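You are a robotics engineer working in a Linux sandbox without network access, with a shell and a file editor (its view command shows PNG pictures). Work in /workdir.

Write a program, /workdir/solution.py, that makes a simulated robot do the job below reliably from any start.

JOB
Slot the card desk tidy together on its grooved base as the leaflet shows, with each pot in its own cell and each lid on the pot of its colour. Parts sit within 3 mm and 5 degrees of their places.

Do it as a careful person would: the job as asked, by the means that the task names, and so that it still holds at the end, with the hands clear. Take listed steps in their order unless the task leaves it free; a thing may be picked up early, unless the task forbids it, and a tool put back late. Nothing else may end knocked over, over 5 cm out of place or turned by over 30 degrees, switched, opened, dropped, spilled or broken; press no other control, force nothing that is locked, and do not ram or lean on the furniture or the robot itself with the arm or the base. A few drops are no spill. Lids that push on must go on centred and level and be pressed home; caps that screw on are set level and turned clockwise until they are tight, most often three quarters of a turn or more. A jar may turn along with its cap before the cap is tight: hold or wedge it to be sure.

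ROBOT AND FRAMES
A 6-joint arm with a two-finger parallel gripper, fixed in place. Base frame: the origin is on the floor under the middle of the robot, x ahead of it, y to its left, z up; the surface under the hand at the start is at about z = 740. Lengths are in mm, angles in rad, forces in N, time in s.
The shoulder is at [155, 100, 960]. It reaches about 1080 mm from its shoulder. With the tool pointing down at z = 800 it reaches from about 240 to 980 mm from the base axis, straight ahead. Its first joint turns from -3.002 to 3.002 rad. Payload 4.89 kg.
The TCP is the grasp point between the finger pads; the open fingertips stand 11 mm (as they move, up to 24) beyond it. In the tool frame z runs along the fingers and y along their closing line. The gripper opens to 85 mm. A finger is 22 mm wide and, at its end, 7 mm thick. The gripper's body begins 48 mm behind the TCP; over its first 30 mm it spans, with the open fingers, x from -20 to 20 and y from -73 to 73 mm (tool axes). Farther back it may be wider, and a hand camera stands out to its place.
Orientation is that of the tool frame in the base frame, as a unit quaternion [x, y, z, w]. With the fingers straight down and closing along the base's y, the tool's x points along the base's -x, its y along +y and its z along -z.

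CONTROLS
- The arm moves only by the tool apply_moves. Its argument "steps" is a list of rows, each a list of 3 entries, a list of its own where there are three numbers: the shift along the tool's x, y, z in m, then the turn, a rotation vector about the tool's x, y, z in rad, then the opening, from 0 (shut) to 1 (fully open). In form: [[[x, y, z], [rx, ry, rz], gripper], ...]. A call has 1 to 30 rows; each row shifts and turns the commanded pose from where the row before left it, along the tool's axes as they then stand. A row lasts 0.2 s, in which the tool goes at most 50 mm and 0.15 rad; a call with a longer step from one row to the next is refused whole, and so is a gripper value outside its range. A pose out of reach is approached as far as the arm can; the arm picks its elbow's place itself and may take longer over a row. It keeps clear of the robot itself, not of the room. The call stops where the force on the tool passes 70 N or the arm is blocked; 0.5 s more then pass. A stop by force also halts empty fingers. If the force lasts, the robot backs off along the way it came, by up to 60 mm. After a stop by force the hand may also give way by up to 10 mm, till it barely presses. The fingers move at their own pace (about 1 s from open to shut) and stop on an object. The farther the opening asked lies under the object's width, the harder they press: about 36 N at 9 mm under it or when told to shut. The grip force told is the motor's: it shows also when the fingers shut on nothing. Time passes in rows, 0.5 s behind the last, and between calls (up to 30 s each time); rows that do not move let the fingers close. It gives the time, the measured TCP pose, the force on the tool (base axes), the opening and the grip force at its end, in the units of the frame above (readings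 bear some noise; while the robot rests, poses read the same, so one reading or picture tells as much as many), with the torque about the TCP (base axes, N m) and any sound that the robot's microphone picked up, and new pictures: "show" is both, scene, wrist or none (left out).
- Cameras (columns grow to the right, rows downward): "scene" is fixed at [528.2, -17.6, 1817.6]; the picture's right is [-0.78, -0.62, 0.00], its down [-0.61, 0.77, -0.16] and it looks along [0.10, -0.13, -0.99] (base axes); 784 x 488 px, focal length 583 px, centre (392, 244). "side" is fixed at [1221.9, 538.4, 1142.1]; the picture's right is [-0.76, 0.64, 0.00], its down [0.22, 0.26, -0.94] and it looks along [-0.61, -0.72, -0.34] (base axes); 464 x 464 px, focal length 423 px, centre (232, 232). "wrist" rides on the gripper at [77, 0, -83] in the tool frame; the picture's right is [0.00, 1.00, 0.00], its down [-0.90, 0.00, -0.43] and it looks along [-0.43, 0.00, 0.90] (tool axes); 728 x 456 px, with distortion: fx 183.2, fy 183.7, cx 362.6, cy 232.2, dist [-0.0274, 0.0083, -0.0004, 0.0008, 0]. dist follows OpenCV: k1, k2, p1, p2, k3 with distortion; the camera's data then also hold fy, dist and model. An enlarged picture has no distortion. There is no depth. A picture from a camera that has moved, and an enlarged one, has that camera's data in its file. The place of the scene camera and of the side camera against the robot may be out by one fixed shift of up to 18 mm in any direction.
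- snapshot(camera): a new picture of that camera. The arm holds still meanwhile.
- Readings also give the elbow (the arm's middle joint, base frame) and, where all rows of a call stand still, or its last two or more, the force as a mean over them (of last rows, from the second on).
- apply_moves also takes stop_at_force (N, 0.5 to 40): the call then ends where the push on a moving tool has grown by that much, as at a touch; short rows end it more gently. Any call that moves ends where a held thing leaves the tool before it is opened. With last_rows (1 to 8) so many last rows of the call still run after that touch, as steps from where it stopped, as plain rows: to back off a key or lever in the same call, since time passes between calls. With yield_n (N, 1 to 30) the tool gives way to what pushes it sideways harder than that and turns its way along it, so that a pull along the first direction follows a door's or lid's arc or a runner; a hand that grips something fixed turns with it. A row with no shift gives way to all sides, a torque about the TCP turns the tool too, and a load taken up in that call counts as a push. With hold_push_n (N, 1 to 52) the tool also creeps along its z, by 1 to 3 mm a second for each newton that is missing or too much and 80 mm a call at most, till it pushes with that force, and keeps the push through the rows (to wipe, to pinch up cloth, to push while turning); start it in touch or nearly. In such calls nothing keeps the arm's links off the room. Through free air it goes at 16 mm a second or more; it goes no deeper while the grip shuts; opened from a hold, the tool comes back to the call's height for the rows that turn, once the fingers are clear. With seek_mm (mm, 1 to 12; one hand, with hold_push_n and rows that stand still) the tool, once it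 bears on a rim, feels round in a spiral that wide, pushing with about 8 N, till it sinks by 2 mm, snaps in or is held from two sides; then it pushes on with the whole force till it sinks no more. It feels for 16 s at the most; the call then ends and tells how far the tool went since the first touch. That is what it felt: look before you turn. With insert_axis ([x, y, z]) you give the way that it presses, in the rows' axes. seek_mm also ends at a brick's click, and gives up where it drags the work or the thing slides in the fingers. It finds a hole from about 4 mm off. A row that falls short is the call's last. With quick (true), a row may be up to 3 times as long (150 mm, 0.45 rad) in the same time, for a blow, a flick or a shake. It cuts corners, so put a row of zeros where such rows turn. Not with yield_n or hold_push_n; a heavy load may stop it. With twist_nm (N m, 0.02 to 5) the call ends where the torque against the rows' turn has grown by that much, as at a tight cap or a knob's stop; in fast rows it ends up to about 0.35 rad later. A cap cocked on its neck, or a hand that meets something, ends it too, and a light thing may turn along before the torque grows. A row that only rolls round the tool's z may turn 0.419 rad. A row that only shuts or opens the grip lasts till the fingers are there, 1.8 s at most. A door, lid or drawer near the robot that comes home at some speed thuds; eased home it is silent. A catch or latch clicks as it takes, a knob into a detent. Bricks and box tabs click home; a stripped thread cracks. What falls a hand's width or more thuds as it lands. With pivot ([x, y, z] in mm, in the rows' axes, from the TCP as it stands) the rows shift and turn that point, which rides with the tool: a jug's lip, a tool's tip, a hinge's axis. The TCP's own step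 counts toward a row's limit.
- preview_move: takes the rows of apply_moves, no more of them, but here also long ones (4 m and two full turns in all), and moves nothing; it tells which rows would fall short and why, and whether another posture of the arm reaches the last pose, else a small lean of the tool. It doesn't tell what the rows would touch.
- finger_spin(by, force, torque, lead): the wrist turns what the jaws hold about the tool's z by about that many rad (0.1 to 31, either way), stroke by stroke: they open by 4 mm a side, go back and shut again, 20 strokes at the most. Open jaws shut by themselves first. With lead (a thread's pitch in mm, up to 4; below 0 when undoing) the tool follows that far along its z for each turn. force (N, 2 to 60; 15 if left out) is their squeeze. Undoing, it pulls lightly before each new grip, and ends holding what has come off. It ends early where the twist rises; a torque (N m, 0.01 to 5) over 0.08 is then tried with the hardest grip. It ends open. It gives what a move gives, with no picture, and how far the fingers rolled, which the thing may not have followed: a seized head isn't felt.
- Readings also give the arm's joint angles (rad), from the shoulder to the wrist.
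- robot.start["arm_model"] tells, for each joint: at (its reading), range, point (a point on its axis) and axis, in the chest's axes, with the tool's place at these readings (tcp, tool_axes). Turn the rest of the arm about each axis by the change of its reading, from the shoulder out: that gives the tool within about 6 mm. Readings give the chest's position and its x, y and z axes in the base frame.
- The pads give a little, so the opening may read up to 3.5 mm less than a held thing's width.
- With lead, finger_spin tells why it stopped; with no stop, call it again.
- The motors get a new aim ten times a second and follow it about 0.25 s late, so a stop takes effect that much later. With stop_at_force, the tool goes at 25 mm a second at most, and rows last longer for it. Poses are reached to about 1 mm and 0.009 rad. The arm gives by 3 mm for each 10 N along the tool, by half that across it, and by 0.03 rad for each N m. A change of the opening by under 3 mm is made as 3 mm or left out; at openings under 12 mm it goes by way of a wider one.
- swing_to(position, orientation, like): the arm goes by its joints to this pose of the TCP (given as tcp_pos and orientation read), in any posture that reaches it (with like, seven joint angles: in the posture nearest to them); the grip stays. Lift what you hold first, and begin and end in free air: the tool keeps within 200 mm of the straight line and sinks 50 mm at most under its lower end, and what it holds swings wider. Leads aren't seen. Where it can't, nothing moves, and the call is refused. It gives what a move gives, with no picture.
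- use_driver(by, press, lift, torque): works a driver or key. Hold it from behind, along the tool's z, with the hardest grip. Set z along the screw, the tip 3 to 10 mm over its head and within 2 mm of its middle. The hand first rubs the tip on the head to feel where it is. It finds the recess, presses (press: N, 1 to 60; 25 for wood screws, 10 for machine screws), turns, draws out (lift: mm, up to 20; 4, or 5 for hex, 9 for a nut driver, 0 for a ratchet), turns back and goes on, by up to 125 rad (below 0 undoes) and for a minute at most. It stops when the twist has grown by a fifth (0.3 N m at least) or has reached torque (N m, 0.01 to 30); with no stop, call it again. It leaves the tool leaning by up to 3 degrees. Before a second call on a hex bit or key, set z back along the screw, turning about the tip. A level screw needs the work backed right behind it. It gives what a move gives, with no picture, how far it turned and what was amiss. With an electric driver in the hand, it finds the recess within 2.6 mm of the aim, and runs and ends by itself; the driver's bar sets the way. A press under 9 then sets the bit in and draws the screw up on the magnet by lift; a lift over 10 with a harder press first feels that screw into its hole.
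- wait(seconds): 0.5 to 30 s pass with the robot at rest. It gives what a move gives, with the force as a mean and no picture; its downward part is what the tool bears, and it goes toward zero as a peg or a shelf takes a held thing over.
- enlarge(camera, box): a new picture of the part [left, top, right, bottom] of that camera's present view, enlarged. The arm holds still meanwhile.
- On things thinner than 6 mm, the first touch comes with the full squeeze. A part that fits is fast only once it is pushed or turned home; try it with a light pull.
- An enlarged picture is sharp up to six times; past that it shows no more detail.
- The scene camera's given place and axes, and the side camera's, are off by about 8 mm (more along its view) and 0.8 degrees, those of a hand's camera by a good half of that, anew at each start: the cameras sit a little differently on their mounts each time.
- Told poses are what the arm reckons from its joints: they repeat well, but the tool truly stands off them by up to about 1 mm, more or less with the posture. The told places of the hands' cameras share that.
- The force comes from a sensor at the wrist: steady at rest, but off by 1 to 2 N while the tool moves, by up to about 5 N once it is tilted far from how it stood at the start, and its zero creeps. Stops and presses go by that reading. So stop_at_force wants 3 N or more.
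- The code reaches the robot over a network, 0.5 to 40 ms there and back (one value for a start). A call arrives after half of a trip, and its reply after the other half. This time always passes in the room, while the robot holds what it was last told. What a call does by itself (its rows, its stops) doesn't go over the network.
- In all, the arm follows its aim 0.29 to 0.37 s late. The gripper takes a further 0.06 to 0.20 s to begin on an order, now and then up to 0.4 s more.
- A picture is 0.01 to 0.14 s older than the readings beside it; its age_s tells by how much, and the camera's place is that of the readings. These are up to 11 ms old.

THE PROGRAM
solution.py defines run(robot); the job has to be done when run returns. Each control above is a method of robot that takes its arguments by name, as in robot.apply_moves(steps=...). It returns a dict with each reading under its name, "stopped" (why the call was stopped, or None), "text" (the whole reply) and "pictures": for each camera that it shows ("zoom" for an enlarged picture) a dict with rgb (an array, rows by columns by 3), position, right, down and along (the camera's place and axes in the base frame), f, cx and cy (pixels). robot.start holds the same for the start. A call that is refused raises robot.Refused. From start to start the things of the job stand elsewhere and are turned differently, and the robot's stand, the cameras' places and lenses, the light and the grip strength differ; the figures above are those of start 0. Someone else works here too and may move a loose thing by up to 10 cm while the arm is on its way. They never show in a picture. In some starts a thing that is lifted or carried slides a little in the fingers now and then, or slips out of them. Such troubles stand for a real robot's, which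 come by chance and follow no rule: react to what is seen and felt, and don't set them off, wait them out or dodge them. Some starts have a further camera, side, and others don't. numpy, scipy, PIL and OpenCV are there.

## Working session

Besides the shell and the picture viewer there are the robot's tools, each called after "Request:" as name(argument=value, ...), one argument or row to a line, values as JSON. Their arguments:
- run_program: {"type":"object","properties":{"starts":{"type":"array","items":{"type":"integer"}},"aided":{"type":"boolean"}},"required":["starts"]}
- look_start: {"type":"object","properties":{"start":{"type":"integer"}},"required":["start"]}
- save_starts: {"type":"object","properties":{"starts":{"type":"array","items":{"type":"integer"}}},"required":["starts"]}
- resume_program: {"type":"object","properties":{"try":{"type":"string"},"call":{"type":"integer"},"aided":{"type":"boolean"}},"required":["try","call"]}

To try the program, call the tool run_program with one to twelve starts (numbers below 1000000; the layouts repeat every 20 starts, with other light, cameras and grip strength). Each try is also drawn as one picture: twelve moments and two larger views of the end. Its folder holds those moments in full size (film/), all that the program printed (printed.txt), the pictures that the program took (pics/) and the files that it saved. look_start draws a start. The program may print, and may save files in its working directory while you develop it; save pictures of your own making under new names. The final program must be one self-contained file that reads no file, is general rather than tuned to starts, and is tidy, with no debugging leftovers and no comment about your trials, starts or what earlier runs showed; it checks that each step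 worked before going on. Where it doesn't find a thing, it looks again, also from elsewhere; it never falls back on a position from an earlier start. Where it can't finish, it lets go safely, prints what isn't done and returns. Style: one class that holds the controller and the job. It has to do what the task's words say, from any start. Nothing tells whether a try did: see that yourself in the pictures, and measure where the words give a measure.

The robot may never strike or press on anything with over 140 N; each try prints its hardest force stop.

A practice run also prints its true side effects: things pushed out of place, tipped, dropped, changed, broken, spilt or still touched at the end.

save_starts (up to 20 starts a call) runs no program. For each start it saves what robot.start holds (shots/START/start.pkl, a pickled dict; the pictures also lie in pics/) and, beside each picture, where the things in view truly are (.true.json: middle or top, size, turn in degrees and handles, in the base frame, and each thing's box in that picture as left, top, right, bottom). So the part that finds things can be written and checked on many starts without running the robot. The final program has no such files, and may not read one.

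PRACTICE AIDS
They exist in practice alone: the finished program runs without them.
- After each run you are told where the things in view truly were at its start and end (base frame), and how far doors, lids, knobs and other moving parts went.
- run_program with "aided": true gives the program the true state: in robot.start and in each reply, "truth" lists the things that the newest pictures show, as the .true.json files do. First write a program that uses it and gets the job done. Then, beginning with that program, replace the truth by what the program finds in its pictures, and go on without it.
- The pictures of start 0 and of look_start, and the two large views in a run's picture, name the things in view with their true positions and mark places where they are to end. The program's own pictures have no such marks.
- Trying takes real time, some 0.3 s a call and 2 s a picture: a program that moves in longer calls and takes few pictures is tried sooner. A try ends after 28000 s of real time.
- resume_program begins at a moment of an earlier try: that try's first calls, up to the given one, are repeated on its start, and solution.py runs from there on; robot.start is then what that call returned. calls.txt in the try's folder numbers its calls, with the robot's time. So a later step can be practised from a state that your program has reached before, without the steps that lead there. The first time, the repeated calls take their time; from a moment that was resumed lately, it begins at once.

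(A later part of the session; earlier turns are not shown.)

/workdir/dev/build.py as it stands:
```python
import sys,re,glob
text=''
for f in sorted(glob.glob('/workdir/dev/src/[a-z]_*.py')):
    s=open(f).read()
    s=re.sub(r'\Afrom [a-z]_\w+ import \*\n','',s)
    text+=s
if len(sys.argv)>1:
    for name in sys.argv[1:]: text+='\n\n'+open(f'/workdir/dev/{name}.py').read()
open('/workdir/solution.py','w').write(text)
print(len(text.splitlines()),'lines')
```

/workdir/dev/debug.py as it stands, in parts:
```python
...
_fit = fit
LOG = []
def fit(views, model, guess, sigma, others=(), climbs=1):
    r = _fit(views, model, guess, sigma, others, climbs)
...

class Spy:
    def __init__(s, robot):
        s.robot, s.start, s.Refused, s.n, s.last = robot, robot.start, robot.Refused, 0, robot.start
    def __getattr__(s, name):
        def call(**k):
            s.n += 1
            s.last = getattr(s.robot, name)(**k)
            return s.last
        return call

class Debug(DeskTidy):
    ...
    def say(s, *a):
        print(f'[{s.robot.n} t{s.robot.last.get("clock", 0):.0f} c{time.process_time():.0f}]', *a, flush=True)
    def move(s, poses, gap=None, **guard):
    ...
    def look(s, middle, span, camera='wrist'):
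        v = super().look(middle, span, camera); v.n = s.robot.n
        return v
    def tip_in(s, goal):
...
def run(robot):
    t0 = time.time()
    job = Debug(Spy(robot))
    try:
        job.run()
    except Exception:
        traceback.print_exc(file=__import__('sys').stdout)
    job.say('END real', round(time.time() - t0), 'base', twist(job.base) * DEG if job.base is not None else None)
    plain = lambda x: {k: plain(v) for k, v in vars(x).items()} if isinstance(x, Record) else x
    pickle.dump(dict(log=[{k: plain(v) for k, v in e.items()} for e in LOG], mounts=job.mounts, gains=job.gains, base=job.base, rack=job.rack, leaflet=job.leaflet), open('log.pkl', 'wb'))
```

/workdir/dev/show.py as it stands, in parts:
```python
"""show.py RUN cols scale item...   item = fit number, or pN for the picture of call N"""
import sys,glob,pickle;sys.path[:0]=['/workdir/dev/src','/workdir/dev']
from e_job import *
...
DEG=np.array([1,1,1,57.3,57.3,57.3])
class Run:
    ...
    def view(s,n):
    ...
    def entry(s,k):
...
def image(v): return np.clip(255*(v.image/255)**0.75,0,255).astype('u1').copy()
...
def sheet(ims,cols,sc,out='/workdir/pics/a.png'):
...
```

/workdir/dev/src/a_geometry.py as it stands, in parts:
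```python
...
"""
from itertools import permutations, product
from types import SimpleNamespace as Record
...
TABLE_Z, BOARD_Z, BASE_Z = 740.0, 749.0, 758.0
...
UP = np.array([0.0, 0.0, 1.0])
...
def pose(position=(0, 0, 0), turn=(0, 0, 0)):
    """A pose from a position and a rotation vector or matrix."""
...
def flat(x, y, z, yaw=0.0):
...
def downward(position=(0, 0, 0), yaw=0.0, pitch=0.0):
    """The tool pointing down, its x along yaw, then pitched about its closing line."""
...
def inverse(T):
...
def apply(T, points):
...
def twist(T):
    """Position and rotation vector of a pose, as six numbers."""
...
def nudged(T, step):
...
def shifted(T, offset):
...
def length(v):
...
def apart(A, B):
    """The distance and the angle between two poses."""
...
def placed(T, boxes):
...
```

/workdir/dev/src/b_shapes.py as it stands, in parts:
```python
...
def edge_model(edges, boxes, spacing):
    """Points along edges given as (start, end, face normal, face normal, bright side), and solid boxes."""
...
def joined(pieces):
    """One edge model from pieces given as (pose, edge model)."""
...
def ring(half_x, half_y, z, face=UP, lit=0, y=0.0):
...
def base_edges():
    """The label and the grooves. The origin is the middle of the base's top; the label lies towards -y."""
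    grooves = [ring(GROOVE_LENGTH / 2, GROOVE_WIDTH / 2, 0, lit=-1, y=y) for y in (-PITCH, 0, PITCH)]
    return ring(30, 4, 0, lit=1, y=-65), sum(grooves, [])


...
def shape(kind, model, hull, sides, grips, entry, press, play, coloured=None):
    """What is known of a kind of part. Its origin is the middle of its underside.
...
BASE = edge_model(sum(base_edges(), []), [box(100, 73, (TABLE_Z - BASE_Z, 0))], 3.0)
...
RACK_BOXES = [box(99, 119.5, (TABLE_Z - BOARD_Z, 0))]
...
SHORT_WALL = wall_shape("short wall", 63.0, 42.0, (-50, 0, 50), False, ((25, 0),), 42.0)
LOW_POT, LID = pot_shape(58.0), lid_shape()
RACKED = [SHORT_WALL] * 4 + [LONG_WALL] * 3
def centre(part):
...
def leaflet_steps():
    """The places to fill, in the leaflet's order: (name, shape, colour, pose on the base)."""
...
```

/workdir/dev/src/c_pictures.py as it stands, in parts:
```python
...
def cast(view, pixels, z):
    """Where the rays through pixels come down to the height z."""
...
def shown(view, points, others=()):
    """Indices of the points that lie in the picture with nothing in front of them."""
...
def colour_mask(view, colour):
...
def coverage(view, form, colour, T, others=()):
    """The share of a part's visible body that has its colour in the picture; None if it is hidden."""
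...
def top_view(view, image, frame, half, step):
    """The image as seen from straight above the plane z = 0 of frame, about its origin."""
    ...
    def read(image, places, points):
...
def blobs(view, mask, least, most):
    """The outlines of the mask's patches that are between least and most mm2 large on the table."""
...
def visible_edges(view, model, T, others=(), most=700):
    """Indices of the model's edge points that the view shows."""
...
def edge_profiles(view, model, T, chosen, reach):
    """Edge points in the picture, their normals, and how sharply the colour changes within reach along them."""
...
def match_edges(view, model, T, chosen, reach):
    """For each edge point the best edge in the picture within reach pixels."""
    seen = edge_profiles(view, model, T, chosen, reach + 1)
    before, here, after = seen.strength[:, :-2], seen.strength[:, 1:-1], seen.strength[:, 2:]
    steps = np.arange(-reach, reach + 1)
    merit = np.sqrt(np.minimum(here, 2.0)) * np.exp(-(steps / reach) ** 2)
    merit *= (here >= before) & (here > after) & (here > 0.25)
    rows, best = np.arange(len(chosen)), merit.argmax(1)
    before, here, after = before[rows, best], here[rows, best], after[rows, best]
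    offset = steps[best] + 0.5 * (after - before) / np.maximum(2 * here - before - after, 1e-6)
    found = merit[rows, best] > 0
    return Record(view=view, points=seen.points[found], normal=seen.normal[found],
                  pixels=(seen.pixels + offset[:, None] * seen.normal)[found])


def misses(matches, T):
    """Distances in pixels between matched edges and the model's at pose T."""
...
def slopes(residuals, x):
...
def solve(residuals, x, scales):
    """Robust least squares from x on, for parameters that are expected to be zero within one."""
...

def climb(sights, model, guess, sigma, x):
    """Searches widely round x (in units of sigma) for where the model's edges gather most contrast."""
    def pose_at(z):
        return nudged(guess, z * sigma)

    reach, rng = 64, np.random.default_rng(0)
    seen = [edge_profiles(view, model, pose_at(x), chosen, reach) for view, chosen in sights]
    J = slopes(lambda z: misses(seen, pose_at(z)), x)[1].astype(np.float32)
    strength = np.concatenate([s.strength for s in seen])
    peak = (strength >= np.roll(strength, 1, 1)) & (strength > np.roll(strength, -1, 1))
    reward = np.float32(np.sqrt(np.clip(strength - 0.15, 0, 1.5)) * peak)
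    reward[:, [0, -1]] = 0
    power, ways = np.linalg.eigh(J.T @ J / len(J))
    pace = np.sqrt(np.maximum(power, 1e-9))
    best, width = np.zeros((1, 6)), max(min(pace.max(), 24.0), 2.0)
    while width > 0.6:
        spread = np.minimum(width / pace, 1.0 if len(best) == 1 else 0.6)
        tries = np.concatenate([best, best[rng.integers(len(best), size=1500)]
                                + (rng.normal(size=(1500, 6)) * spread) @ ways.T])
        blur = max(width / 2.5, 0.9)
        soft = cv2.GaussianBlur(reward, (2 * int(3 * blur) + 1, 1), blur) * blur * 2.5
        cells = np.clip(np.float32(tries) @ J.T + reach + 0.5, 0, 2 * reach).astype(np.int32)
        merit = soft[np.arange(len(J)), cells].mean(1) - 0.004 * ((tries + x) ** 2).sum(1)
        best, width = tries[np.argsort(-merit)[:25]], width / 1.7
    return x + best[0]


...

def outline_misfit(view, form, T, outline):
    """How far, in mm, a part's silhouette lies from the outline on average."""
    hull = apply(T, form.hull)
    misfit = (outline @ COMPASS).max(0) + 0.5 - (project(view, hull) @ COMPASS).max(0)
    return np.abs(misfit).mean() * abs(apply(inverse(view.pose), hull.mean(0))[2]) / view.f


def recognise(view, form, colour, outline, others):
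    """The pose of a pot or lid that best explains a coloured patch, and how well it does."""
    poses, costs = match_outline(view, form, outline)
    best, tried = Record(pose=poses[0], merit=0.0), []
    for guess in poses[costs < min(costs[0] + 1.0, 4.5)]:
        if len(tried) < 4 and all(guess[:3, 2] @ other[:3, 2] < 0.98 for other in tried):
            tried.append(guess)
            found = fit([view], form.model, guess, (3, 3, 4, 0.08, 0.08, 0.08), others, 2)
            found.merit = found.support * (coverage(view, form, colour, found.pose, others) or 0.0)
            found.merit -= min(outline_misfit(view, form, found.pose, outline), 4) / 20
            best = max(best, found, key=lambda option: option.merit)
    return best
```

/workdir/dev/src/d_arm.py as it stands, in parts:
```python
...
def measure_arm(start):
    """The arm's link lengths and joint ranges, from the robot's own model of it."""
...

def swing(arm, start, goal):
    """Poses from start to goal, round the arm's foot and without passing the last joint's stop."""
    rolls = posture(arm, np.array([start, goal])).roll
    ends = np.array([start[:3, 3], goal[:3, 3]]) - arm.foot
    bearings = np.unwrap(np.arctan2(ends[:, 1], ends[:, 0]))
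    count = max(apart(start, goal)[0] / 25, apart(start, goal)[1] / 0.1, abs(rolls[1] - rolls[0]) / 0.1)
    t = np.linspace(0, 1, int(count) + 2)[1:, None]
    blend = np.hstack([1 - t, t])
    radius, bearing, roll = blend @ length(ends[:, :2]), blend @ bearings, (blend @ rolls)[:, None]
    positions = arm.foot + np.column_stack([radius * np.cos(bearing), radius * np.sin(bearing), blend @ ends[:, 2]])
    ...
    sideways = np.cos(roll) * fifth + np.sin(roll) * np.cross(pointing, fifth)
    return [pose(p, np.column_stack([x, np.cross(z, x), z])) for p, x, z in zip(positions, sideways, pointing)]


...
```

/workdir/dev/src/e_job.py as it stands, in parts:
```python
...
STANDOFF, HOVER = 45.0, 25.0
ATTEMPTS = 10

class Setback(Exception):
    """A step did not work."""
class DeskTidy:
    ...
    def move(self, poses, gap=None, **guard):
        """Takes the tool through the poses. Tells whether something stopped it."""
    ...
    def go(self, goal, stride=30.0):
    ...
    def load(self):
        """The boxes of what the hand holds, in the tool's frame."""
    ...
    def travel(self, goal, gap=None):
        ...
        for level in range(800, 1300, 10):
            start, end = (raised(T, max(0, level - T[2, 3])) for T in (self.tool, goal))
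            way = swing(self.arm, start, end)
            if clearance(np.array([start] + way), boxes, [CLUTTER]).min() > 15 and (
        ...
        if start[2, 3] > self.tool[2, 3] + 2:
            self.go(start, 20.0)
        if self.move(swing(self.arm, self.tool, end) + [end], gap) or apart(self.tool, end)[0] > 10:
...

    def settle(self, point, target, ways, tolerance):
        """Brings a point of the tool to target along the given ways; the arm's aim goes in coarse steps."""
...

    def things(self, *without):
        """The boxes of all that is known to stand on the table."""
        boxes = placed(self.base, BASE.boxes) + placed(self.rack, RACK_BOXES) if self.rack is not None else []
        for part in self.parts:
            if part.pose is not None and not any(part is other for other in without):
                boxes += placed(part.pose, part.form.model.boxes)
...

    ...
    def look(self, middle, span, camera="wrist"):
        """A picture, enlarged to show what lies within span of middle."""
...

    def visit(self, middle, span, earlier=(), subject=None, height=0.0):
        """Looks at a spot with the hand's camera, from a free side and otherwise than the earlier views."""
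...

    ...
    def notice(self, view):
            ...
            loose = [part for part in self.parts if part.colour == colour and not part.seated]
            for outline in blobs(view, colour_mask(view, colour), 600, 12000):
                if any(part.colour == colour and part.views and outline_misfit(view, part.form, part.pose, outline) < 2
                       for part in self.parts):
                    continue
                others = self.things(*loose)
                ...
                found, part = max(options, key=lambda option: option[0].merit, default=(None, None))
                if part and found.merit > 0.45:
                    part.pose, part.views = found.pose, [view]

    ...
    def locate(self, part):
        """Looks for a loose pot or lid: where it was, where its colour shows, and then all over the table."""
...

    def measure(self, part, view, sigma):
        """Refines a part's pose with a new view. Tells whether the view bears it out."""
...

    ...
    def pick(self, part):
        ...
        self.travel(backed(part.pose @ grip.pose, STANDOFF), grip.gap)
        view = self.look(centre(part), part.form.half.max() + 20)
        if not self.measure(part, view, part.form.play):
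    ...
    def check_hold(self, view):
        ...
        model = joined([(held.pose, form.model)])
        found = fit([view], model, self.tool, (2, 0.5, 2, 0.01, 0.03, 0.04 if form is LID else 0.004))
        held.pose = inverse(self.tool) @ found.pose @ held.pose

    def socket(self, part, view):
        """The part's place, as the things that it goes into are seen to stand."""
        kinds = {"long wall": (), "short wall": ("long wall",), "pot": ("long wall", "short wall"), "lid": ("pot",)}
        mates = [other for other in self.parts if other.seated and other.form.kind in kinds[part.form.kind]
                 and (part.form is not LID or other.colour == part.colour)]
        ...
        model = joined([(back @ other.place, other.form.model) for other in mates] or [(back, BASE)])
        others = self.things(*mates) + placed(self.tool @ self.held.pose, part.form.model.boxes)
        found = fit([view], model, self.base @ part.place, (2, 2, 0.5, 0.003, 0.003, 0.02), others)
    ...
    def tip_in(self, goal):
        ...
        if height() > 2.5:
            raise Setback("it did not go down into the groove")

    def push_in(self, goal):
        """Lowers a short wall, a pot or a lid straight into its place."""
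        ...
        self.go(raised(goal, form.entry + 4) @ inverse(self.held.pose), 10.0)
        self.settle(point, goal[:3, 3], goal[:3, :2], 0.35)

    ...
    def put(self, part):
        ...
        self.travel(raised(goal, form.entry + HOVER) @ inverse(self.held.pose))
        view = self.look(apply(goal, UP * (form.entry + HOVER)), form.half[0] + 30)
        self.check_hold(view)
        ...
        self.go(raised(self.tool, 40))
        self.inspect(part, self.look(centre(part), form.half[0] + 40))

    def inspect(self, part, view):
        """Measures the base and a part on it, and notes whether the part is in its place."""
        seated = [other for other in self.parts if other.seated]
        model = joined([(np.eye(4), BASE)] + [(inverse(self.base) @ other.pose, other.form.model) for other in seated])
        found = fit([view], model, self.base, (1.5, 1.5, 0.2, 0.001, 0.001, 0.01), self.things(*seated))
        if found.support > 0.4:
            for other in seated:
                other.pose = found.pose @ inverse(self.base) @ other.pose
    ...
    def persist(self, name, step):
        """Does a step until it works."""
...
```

```bash
cd /workdir; cat > /tmp/t.py <<'E'
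import sys;sys.path[:0]=['/workdir/dev']
from show import *
np.set_printoptions(precision=2,suppress=True,linewidth=170)
R=Run(10);ims=[]
for k in range(6):
    e=R.entry(k);v=e.views[0]
    im=np.clip(top_view(v,image(v),e.pose,460,0.25),0,255).astype('u1')
    for x in (-100,100): 
        for y in range(-70,71,10): cv2.circle(im,(460+4*x,460+4*y),1,(0,255,0),-1)
    for y in (-73,73): 
        for x in range(-100,101,10): cv2.circle(im,(460+4*x,460+4*y),1,(0,255,0),-1)
    ims.append((im[130:790],str(k)))
    out=[]
    for ed in ring(100,73,0):
        M=edge_model([ed],[],3.0);ch=shown(v,apply(e.pose,M.points))
        if len(ch)<5: out.append('   -    ');continue
        m=match_edges(v,M,e.pose,ch,5)
        r=misses([m],e.pose);g=misses([m],e.pose@pose(ed[3]))-r
        out.append(f'{np.median(-r/g):5.2f}({len(r)/len(ch):.1f},{np.std(r/g):.1f})' if len(r) else 'none')
    print(out)
sheet(ims[:4],2,0.8)
E
python3 /tmp/t.py
```

```text
['-0.69(1.0,0.4)', 'none', '-0.57(1.0,0.4)', 'none']
['-0.80(1.0,0.3)', '-0.51(1.0,0.2)', ' 0.26(1.0,0.4)', '-0.43(1.0,0.4)']
['-0.33(0.9,0.1)', 'none', '-0.53(0.9,0.2)', '-0.05(0.2,0.5)']
['-0.81(1.0,0.4)', ' 2.34(0.2,0.7)', '-0.55(1.0,0.1)', '   -    ']
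['-0.82(1.0,0.2)', '-0.25(1.0,0.4)', '-0.59(1.0,0.4)', '-0.80(1.0,0.1)']
['-0.36(1.0,0.1)', '-0.26(1.0,0.1)', '-0.54(1.0,0.3)', '-0.28(1.0,0.6)']
```

View /workdir/pics/a.png

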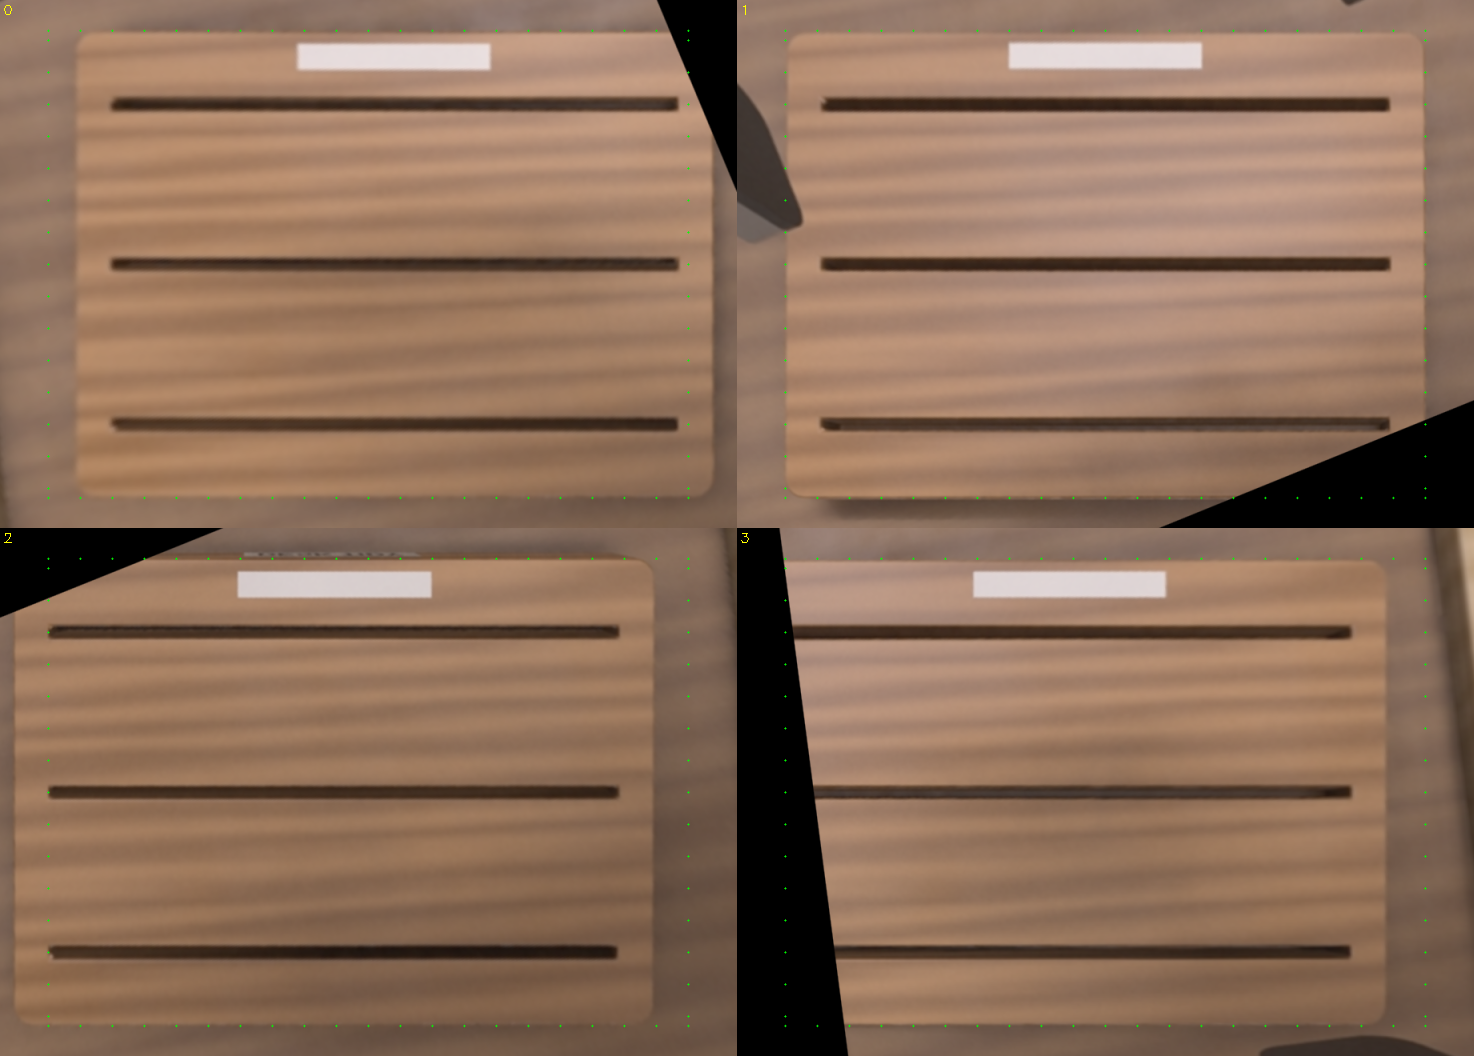

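```bash
cd /workdir; python3 - <<'E'
p='/workdir/dev/src/c_pictures.py';s=open(p).read()
a=s.index('def climb(');b=s.index('def outline_misfit')
s=s[:a]+'''def importance(J):
    """Weights for edge points, so that the few that fix a direction count as much as the many that fix another."""
    leverage = ((J @ np.linalg.inv(J.T @ J + 20 * np.eye(J.shape[1]))) * J).sum(1)
    weight = np.clip(leverage / max(leverage.mean(), 1e-9), 0.6, 8)
    return np.float32(weight / weight.sum())


def climb(seen, J, x):
    """Searches widely round x (in units of its spread) for where the edge points gather most contrast."""
    rng, weight = np.random.default_rng(0), importance(J)
    strength = np.concatenate([s.strength for s in seen])
    reach = strength.shape[1] // 2
    peak = (strength >= np.roll(strength, 1, 1)) & (strength > np.roll(strength, -1, 1))
    reward = np.float32(np.sqrt(np.clip(strength - 0.15, 0, 1.5)) * peak)
    reward[:, [0, -1]] = 0
    power, ways = np.linalg.eigh(J.T @ (J * weight[:, None]))
    pace = np.sqrt(np.maximum(power, 1e-9))
    strides = (np.linspace(-3, 3, 100)[:, None, None] * ways.T).reshape(-1, 6)
    best, width = np.zeros((1, 6)), np.clip(pace.max(), 2.0, 24.0)
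    while width > 0.6:
        spread = np.minimum(width / pace, 1.0 if len(best) == 1 else 0.5)
        tries = np.concatenate([best, best[0] + strides, best[rng.integers(len(best), size=1200)]
                                + (rng.normal(size=(1200, 6)) * spread) @ ways.T])
        blur = max(width / 2.5, 0.9)
        soft = cv2.GaussianBlur(reward, (2 * int(3 * blur) + 1, 1), blur) * blur * 2.5
        cells = np.clip(np.float32(tries) @ np.float32(J.T) + reach + 0.5, 0, 2 * reach).astype(np.int32)
        merit = soft[np.arange(len(J)), cells] @ weight - 0.004 * ((tries + x) ** 2).sum(1)
        best, width = tries[np.argsort(-merit)[:20]], width / 1.7
    return x + best[0]


def fit(views, model, guess, sigma, others=(), climbs=1):
    """The pose, within about sigma of guess, at which the model's edges lie on the pictures'.

    support is the share of its visible edges that the pictures bear out, and asked their number.
    """
    def at(z):
        return nudged(guess, z * np.asarray(sigma))

    x = np.zeros(6)
    for stage in range(climbs + 1):
        sights = [(view, visible_edges(view, model, at(x), others)) for view in views]
        sights = [(view, chosen) for view, chosen in sights if len(chosen)]
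        if sum(len(chosen) for _, chosen in sights) < 8:
            return Record(pose=guess, support=0.0, asked=0, matches=[])
        seen = [edge_profiles(view, model, at(x), chosen, 64 if stage < climbs else 1) for view, chosen in sights]
        J = slopes(lambda z: misses(seen, at(z)), x)[1]
        if stage < climbs:
            x = climb(seen, J, x)
    for reach in (3, 2):
        matches = [match_edges(view, model, at(x), chosen, reach) for view, chosen in sights]
        x = solve(lambda z: misses(matches, at(z)), x, (reach, reach / 2))
    weight = importance(J)[np.concatenate([m.found for m in matches])]
    return Record(pose=at(x), support=weight @ (np.abs(misses(matches, at(x))) < 1.3), asked=len(J), matches=matches)


'''+s[b:]
s=s.replace('''    return Record(view=view, points=seen.points[found], normal=seen.normal[found],
''','''    return Record(view=view, found=found, points=seen.points[found], normal=seen.normal[found],
''')
open(p,'w').write(s)
p='/workdir/dev/src/b_shapes.py';s=open(p).read()
s=s.replace('''    """The label and the grooves. The origin is the middle of the base's top; the label lies towards -y."""''','''    """The label, the grooves and the rim. The origin is the middle of the top; the label lies towards -y."""''')
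s=s.replace('''    return ring(30, 4, 0, lit=1, y=-65), sum(grooves, [])''','''    rim = ring(92, 72.5, 0)[::2] + ring(99.5, 65, 0)[1::2]
    return ring(30, 4, 0, lit=1, y=-65), sum(grooves, []), rim''')
open(p,'w').write(s)
E
cat > dev/t_fit.py <<'E'
import sys,time;sys.path[:0]=['/workdir/dev']
from show import *
np.set_printoptions(precision=2,suppress=True,linewidth=170)
R=Run(10);rng=np.random.default_rng(1)
B=flat(794.02,-120.47,758.04,np.radians(-127.63))
for k in range(6):
    v=R.view(R.log[k]['views'][0][0]);sg=np.array((8,8,8,.02,.02,.03));out=[];t0=time.time()
    for i in range(8):
        r=fit([v],BASE,nudged(B,rng.uniform(-2,2,6)*sg*[1,1,.8,.5,.5,.7]),sg,climbs=2);out.append(f'{apart(r.pose,B)[0]:.1f}/{r.support:.2f}')
    print(k,*out,round((time.time()-t0)/8,2))
for k,e in enumerate(R.log):
    if e['caller'] in('check_hold',):
        e=R.entry(k);out=[]
        firm=fit(e.views,e.model,e.guess,(.1,.5,.1,.005,.0005,.004))
        sg=np.array((4,.5,4,.005,.08,.004))
        for i in range(4):
            r=fit(e.views,e.model,nudged(e.guess,rng.uniform(-1.5,1.5,6)*sg*[1,0,1,0,1,0]*(i>0)),sg,climbs=2);d=(twist(inverse(e.guess)@r.pose)*DEG)[[0,2,4]];out.append(f'{d} {r.support:.2f}')
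        print(k,f'{firm.support:.2f}',*out)
E
python3 dev/t_fit.py
```

```text
0 0.1/1.00 0.2/1.00 0.2/1.00 0.2/1.00 0.2/1.00 0.1/1.00 0.2/1.00 0.2/1.00 0.13
1 0.2/0.97 0.2/0.97 0.2/0.97 0.2/0.97 0.2/0.97 0.2/0.97 0.2/0.97 0.2/0.97 0.14
2 0.4/0.99 0.4/0.99 0.4/0.99 0.4/0.99 0.4/0.99 0.4/0.99 0.4/0.99 0.4/0.99 0.14
3 0.9/0.95 25.7/0.65 0.9/0.95 0.9/0.95 0.9/0.95 0.9/0.95 24.0/0.66 25.6/0.65 0.14
4 0.5/0.99 0.5/1.00 0.5/1.00 0.5/1.00 0.5/1.00 0.5/0.99 0.5/1.00 0.5/1.00 0.14
5 0.4/0.99 0.4/0.99 0.4/0.99 0.4/0.99 0.4/0.99 0.4/0.99 0.4/0.99 0.4/0.99 0.15
8 0.94 [-0.25 -0.57  0.27] 0.87 [-0.23 -0.6   0.26] 0.87 [-0.29 -0.53  0.25] 0.87 [-0.25 -0.57  0.25] 0.87
13 0.96 [-0.01 -0.22  0.25] 0.93 [-1.45 -5.68  4.59] 0.86 [-0.05 -0.15  0.22] 0.93 [-0.08 -0.11  0.21] 0.92
18 0.89 [-0.11 -0.01  0.13] 0.89 [-8.42 -8.05  0.69] 0.63 [  3.42 -14.35  -1.21] 0.72 [-0.11 -0.02  0.14] 0.90
20 0.96 [ 0.01 -0.24  0.02] 0.87 [-0.02 -0.21  0.01] 0.90 [ 2.71 -2.61 -6.5 ] 0.79 [ 0.05 -0.29  0.03] 0.87
22 0.93 [ 0.05  0.02 -0.03] 0.92 [ 0.07  0.01 -0.03] 0.91 [ 0.15 -0.07  0.02] 0.91 [ 0.05  0.01 -0.03] 0.91
24 0.93 [ 0.27 -0.22 -0.03] 0.90 [ 0.12 -0.06 -0.06] 0.92 [ 0.3  -0.26 -0.03] 0.92 [ 0.22 -0.18 -0.04] 0.91
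26 0.96 [-0.09  0.45  0.05] 0.94 [  2.93 -15.12   1.18] 0.69 [-0.04  0.39  0.07] 0.93 [-0.1   0.45  0.05] 0.94
28 0.90 [-0.2  -0.41 -0.02] 0.90 [-0.2  -0.42 -0.01] 0.89 [-0.21 -0.39 -0.02] 0.89 [-0.21 -0.38 -0.02] 0.89
30 0.94 [ 0.2   0.16 -0.02] 0.93 [  2.74 -12.42   0.47] 0.69 [ 0.11  0.26 -0.05] 0.91 [ 0.24  0.11 -0.02] 0.93
32 0.95 [-0.15 -0.16 -0.01] 0.93 [-0.21 -0.1  -0.02] 0.93 [-0.1  -0.22  0.  ] 0.92 [-0.2  -0.11 -0.02] 0.93
34 0.92 [0.1  0.26 0.05] 0.91 [0.01 0.35 0.02] 0.91 [0.13 0.23 0.05] 0.91 [0.19 0.15 0.07] 0.91
39 0.97 [2.54 0.64 7.44] 0.94 [ 2.71 -1.12  5.86] 0.94 [0.22 0.95 1.01] 0.77 [2.67 0.32 7.49] 0.80
44 0.95 [1.15 1.34 6.54] 0.78 [14.36  2.41  6.45] 0.67 [21.65  5.84 -3.24] 0.86 [22.45  3.14 -4.55] 0.86
49 0.95 [ 8.57  1.9  -4.75] 0.95 [-0.98  0.23  0.02] 0.99 [ 8.56  4.42 -5.71] 0.96 [-1.31  1.08  0.04] 0.99
54 0.89 [ 0.07 -0.56 -0.43] 0.95 [0.55 0.03 1.86] 0.93 [ 0.57 -1.91 -0.64] 0.97 [ 0.   -0.4  -0.49] 0.95
```

```bash
cd /workdir; python3 - <<'E'
def edit(p,pairs):
    s=open(p).read()
    for a,b in pairs:
        assert s.count(a)==1,(a,s.count(a))
        s=s.replace(a,b)
    open(p,'w').write(s)
edit('dev/src/c_pictures.py',[('''            found.merit = found.support * (coverage(view, form, colour, found.pose, others) or 0.0)
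            found.merit -= min(outline_misfit(view, form, found.pose, outline), 4) / 20
''','''            found.merit = found.support * (coverage(view, form, colour, found.pose, others) or 0.0)
            found.merit -= min(outline_misfit(view, form, found.pose, outline), 4) / 20
            found.merit += (found.support - 0.6) * found.asked / 300
''')])
edit('dev/src/d_arm.py',[('''    count = max(apart(start, goal)[0] / 25, apart(start, goal)[1] / 0.1, abs(rolls[1] - rolls[0]) / 0.1)
    t = np.linspace(0, 1, int(count) + 2)[1:, None]
''','''    t = np.linspace(0, 1, 201)[:, None]
'''),('''    return [pose(p, np.column_stack([x, np.cross(z, x), z])) for p, x, z in zip(positions, sideways, pointing)]
''','''    axes = np.stack([sideways, np.cross(pointing, sideways), pointing], axis=-1)
    turned = Rotation.from_matrix(axes[:-1].transpose(0, 2, 1) @ axes[1:]).magnitude()
    rows = np.cumsum(np.maximum(length(np.diff(positions, axis=0)) / 44, turned / 0.13)) * fineness
    chosen = np.searchsorted(rows, np.linspace(0, rows[-1], int(rows[-1]) + 2)[1:]) + 1
    return [pose(positions[k], axes[k]) for k in chosen]
'''),('def swing(arm, start, goal):','def swing(arm, start, goal, fineness=1):')])
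edit('dev/src/e_job.py',[
('way = swing(self.arm, start, end)','way = swing(self.arm, start, end, 2)'),
('self.go(start, 20.0)','self.go(start)'),
('''    def things(self, *without):
        """The boxes of all that is known to stand on the table."""
        boxes = placed(self.base, BASE.boxes) + placed(self.rack, RACK_BOXES) if self.rack is not None else []
''','''    def things(self, *without, base=True):
        """The boxes of all that is known to stand on the table."""
        boxes = placed(self.base, BASE.boxes) * base + placed(self.rack, RACK_BOXES)
'''),
('''    def visit(self, middle''','''    def closeup(self, point):
        """A view past the fingertips of what lies round the point."""
        x, y, z = apply(inverse(self.tool), point)
        return self.look(apply(self.tool, (np.clip(x, 10, 30), y, z)), 65)

    def visit(self, middle'''),
('view = self.look(centre(part), part.form.half.max() + 20)','view = self.closeup(centre(part))'),
('view = self.look(apply(goal, UP * (form.entry + HOVER)), form.half[0] + 30)','view = self.closeup(apply(goal, UP * (form.entry + HOVER)))'),
('''        found = fit([view], model, self.tool, (2, 0.5, 2, 0.01, 0.03, 0.04 if form is LID else 0.004))
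''','''        found = fit([view], model, self.tool, (3, 0.5, 3, 0.005, 0.06, 0.05 if form is LID else 0.004), climbs=2)
        if form in RACKED:
            found = fit([view], model, self.tool, (0.1, 0.5, 0.1, 0.005, 0.0005, 0.004))
'''),
('''        kinds = {"long wall": (), "short wall": ("long wall",), "pot": ("long wall", "short wall"), "lid": ("pot",)}
''','''        kinds = {"long wall": (), "short wall": ("long wall",), "pot": ("long wall", "short wall"), "lid": ("pot",)}
'''),
('others = self.things(*mates) + placed','others = self.things(*mates, base=bool(mates)) + placed'),
('''            raise Setback("it did not go down into the groove")
''','''            raise Setback("it did not go down into the groove")
        self.move([shifted(self.tool, 0.5 * UP - along)])
'''),
('self.settle(point, goal[:3, 3], goal[:3, :2], 0.35)','self.settle(point, goal[:3, 3], goal[:3, :2], 0.6 if form is SHORT_WALL else 0.35)'),
('''        model = joined([(np.eye(4), BASE)] + [(inverse(self.base) @ other.pose, other.form.model) for other in seated])
        found = fit([view], model, self.base, (1.5, 1.5, 0.2, 0.001, 0.001, 0.01), self.things(*seated))
        if found.support > 0.4:
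''','''        found = fit([view], BASE, self.base, (1.5, 1.5, 0.05, 0.0002, 0.0002, 0.01), self.things(base=False))
        if found.support > 0.5 and found.asked > 40:
'''),
('self.inspect(part, self.look(centre(part), form.half[0] + 40))','self.inspect(part, self.look(centre(part), 95))'),
('''            for part in self.parts:
                self.persist(part.name''','''            self.take_stock()
            for part in self.parts:
                self.persist(part.name'''),
('''    def measure(self, part, view, sigma):''','''    def take_stock(self):
        """Finds the pots and lids, so that the hand can keep clear of them."""
        for part in self.parts:
            if not part.views:
                with suppress(Setback):
                    self.locate(part)

    def measure(self, part, view, sigma):'''),
('''            for outline in blobs(view, colour_mask(view, colour), 600, 12000):
                if any(''','''            for outline in blobs(view, colour_mask(view, colour), 600, 12000):
                if len(shown(view, cast(view, outline, BASE_Z))) < 0.8 * len(outline):
                    continue
                if any('''),
('part and found.merit > 0.45','part and found.merit > 0.6'),
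])
edit('dev/src/a_geometry.py',[('from itertools','from contextlib import suppress\nfrom itertools')])
edit('dev/src/e_job.py',[('if form in RACKED:','if "wall" in form.kind:')])
edit('dev/debug.py',[("v.n = s.robot.n\n","v.n = s.robot.n; VIEWS[v.n] = (v.pose, v.gains, v.screens)\n"),("LOG = []\n","LOG, VIEWS = [], {}\n"),("mounts=job.mounts,","views=VIEWS, mounts=job.mounts,"),
("s.robot.last.get(\"clock\", 0)","s.robot.clock"),("            return s.last\n","            s.clock = s.last.get('clock', s.clock)\n            return s.last\n"),("class Spy:\n","class Spy:\n    clock = 0\n")])
E
cat > dev/ed.py <<'E'
def edit(p,pairs):
    p='/workdir/dev/'+p;s=open(p).read()
    for a,b in pairs:
        assert s.count(a)==1,(a,s.count(a))
        s=s.replace(a,b)
    open(p,'w').write(s)
def swap(p,start,end,new):
    p='/workdir/dev/'+p;s=open(p).read()
    assert s.count(start)==1,(start,s.count(start))
    a=s.index(start);b=s.index(end,a+1) if end else len(s)
    open(p,'w').write(s[:a]+new+s[b:])
E
cat > /tmp/t.py <<'E'
import sys;sys.path[:0]=['/workdir/dev']
from show import *
np.set_printoptions(precision=2,suppress=True,linewidth=170)
R=Run(10)
for n in (201,204):
  v=R.view(n)
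  for name,form,colour,_ in leaflet_steps()[7:]:
    for o in blobs(v,colour_mask(v,colour),600,12000):
        r=recognise(v,form,colour,o,[]);print(n,name,round(r.merit,2),apply(r.pose,form.bounds[0][:3,3]),np.degrees(np.arccos(r.pose[2,2])).round())
import pickle
st=pickle.load(open('shots/0/start.pkl','rb'));arm=measure_arm(st)
for a,b in ((downward((500,-300,900),2),downward((900,100,880),-2,0.4)),(downward((500,-300,900),2),)*2):
    w=swing(arm,a,b);print(len(w),np.max([apart(x,y) for x,y in zip([a]+w,w)],0),apart(w[-1],b))
E
python3 /tmp/t.py; python3 dev/build.py debug
```

```text
201 blue pot 0.0 [ 725.46 -506.44  773.  ] 0.0
201 teal pot 0.0 [ 678.02 -681.63  790.  ] 0.0
201 teal pot 0.0 [ 775.01 -588.92  794.26] 15.0
201 teal pot 0.0 [ 752.01 -380.95  790.  ] 0.0
201 blue lid 0.93 [ 734.1  -516.2   752.51] 0.0
204 blue pot 1.24 [ 610.29 -300.27  777.83] 0.0
204 orange pot 0.0 [ 694.99 -228.32  783.  ] 0.0
204 orange pot 0.0 [ 540.12 -143.3   775.83] 105.0
204 teal pot 0.0 [ 782.95 -360.79  766.5 ] 90.0
204 green pot 0.04 [ 582.73 -184.97  777.22] 180.0
204 yellow pot 0.0 [ 484.09 -259.19  773.  ] 0.0
204 green lid 0.0 [ 582.1  -177.22  767.18] 27.0
204 yellow lid 0.83 [ 470.95 -244.89  763.41] 16.0
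204 blue lid 0.0 [ 615.89 -291.5   767.18] 27.0
18 [38.66  0.14] (np.float64(0.0), np.float64(7.45303706010845e-17))
1 [0. 0.] (np.float64(0.0), np.float64(5.299364910298592e-17))
1303 lines
```

```bash
cd /workdir; sed -i 's/np.linspace(0, 1, 201)/np.linspace(0, 1, 1001)/' dev/src/d_arm.py; sed -i 's/^ATTEMPTS = 10/ATTEMPTS = 4/' dev/src/e_job.py; python3 dev/build.py debug
```

```text
1303 lines
```

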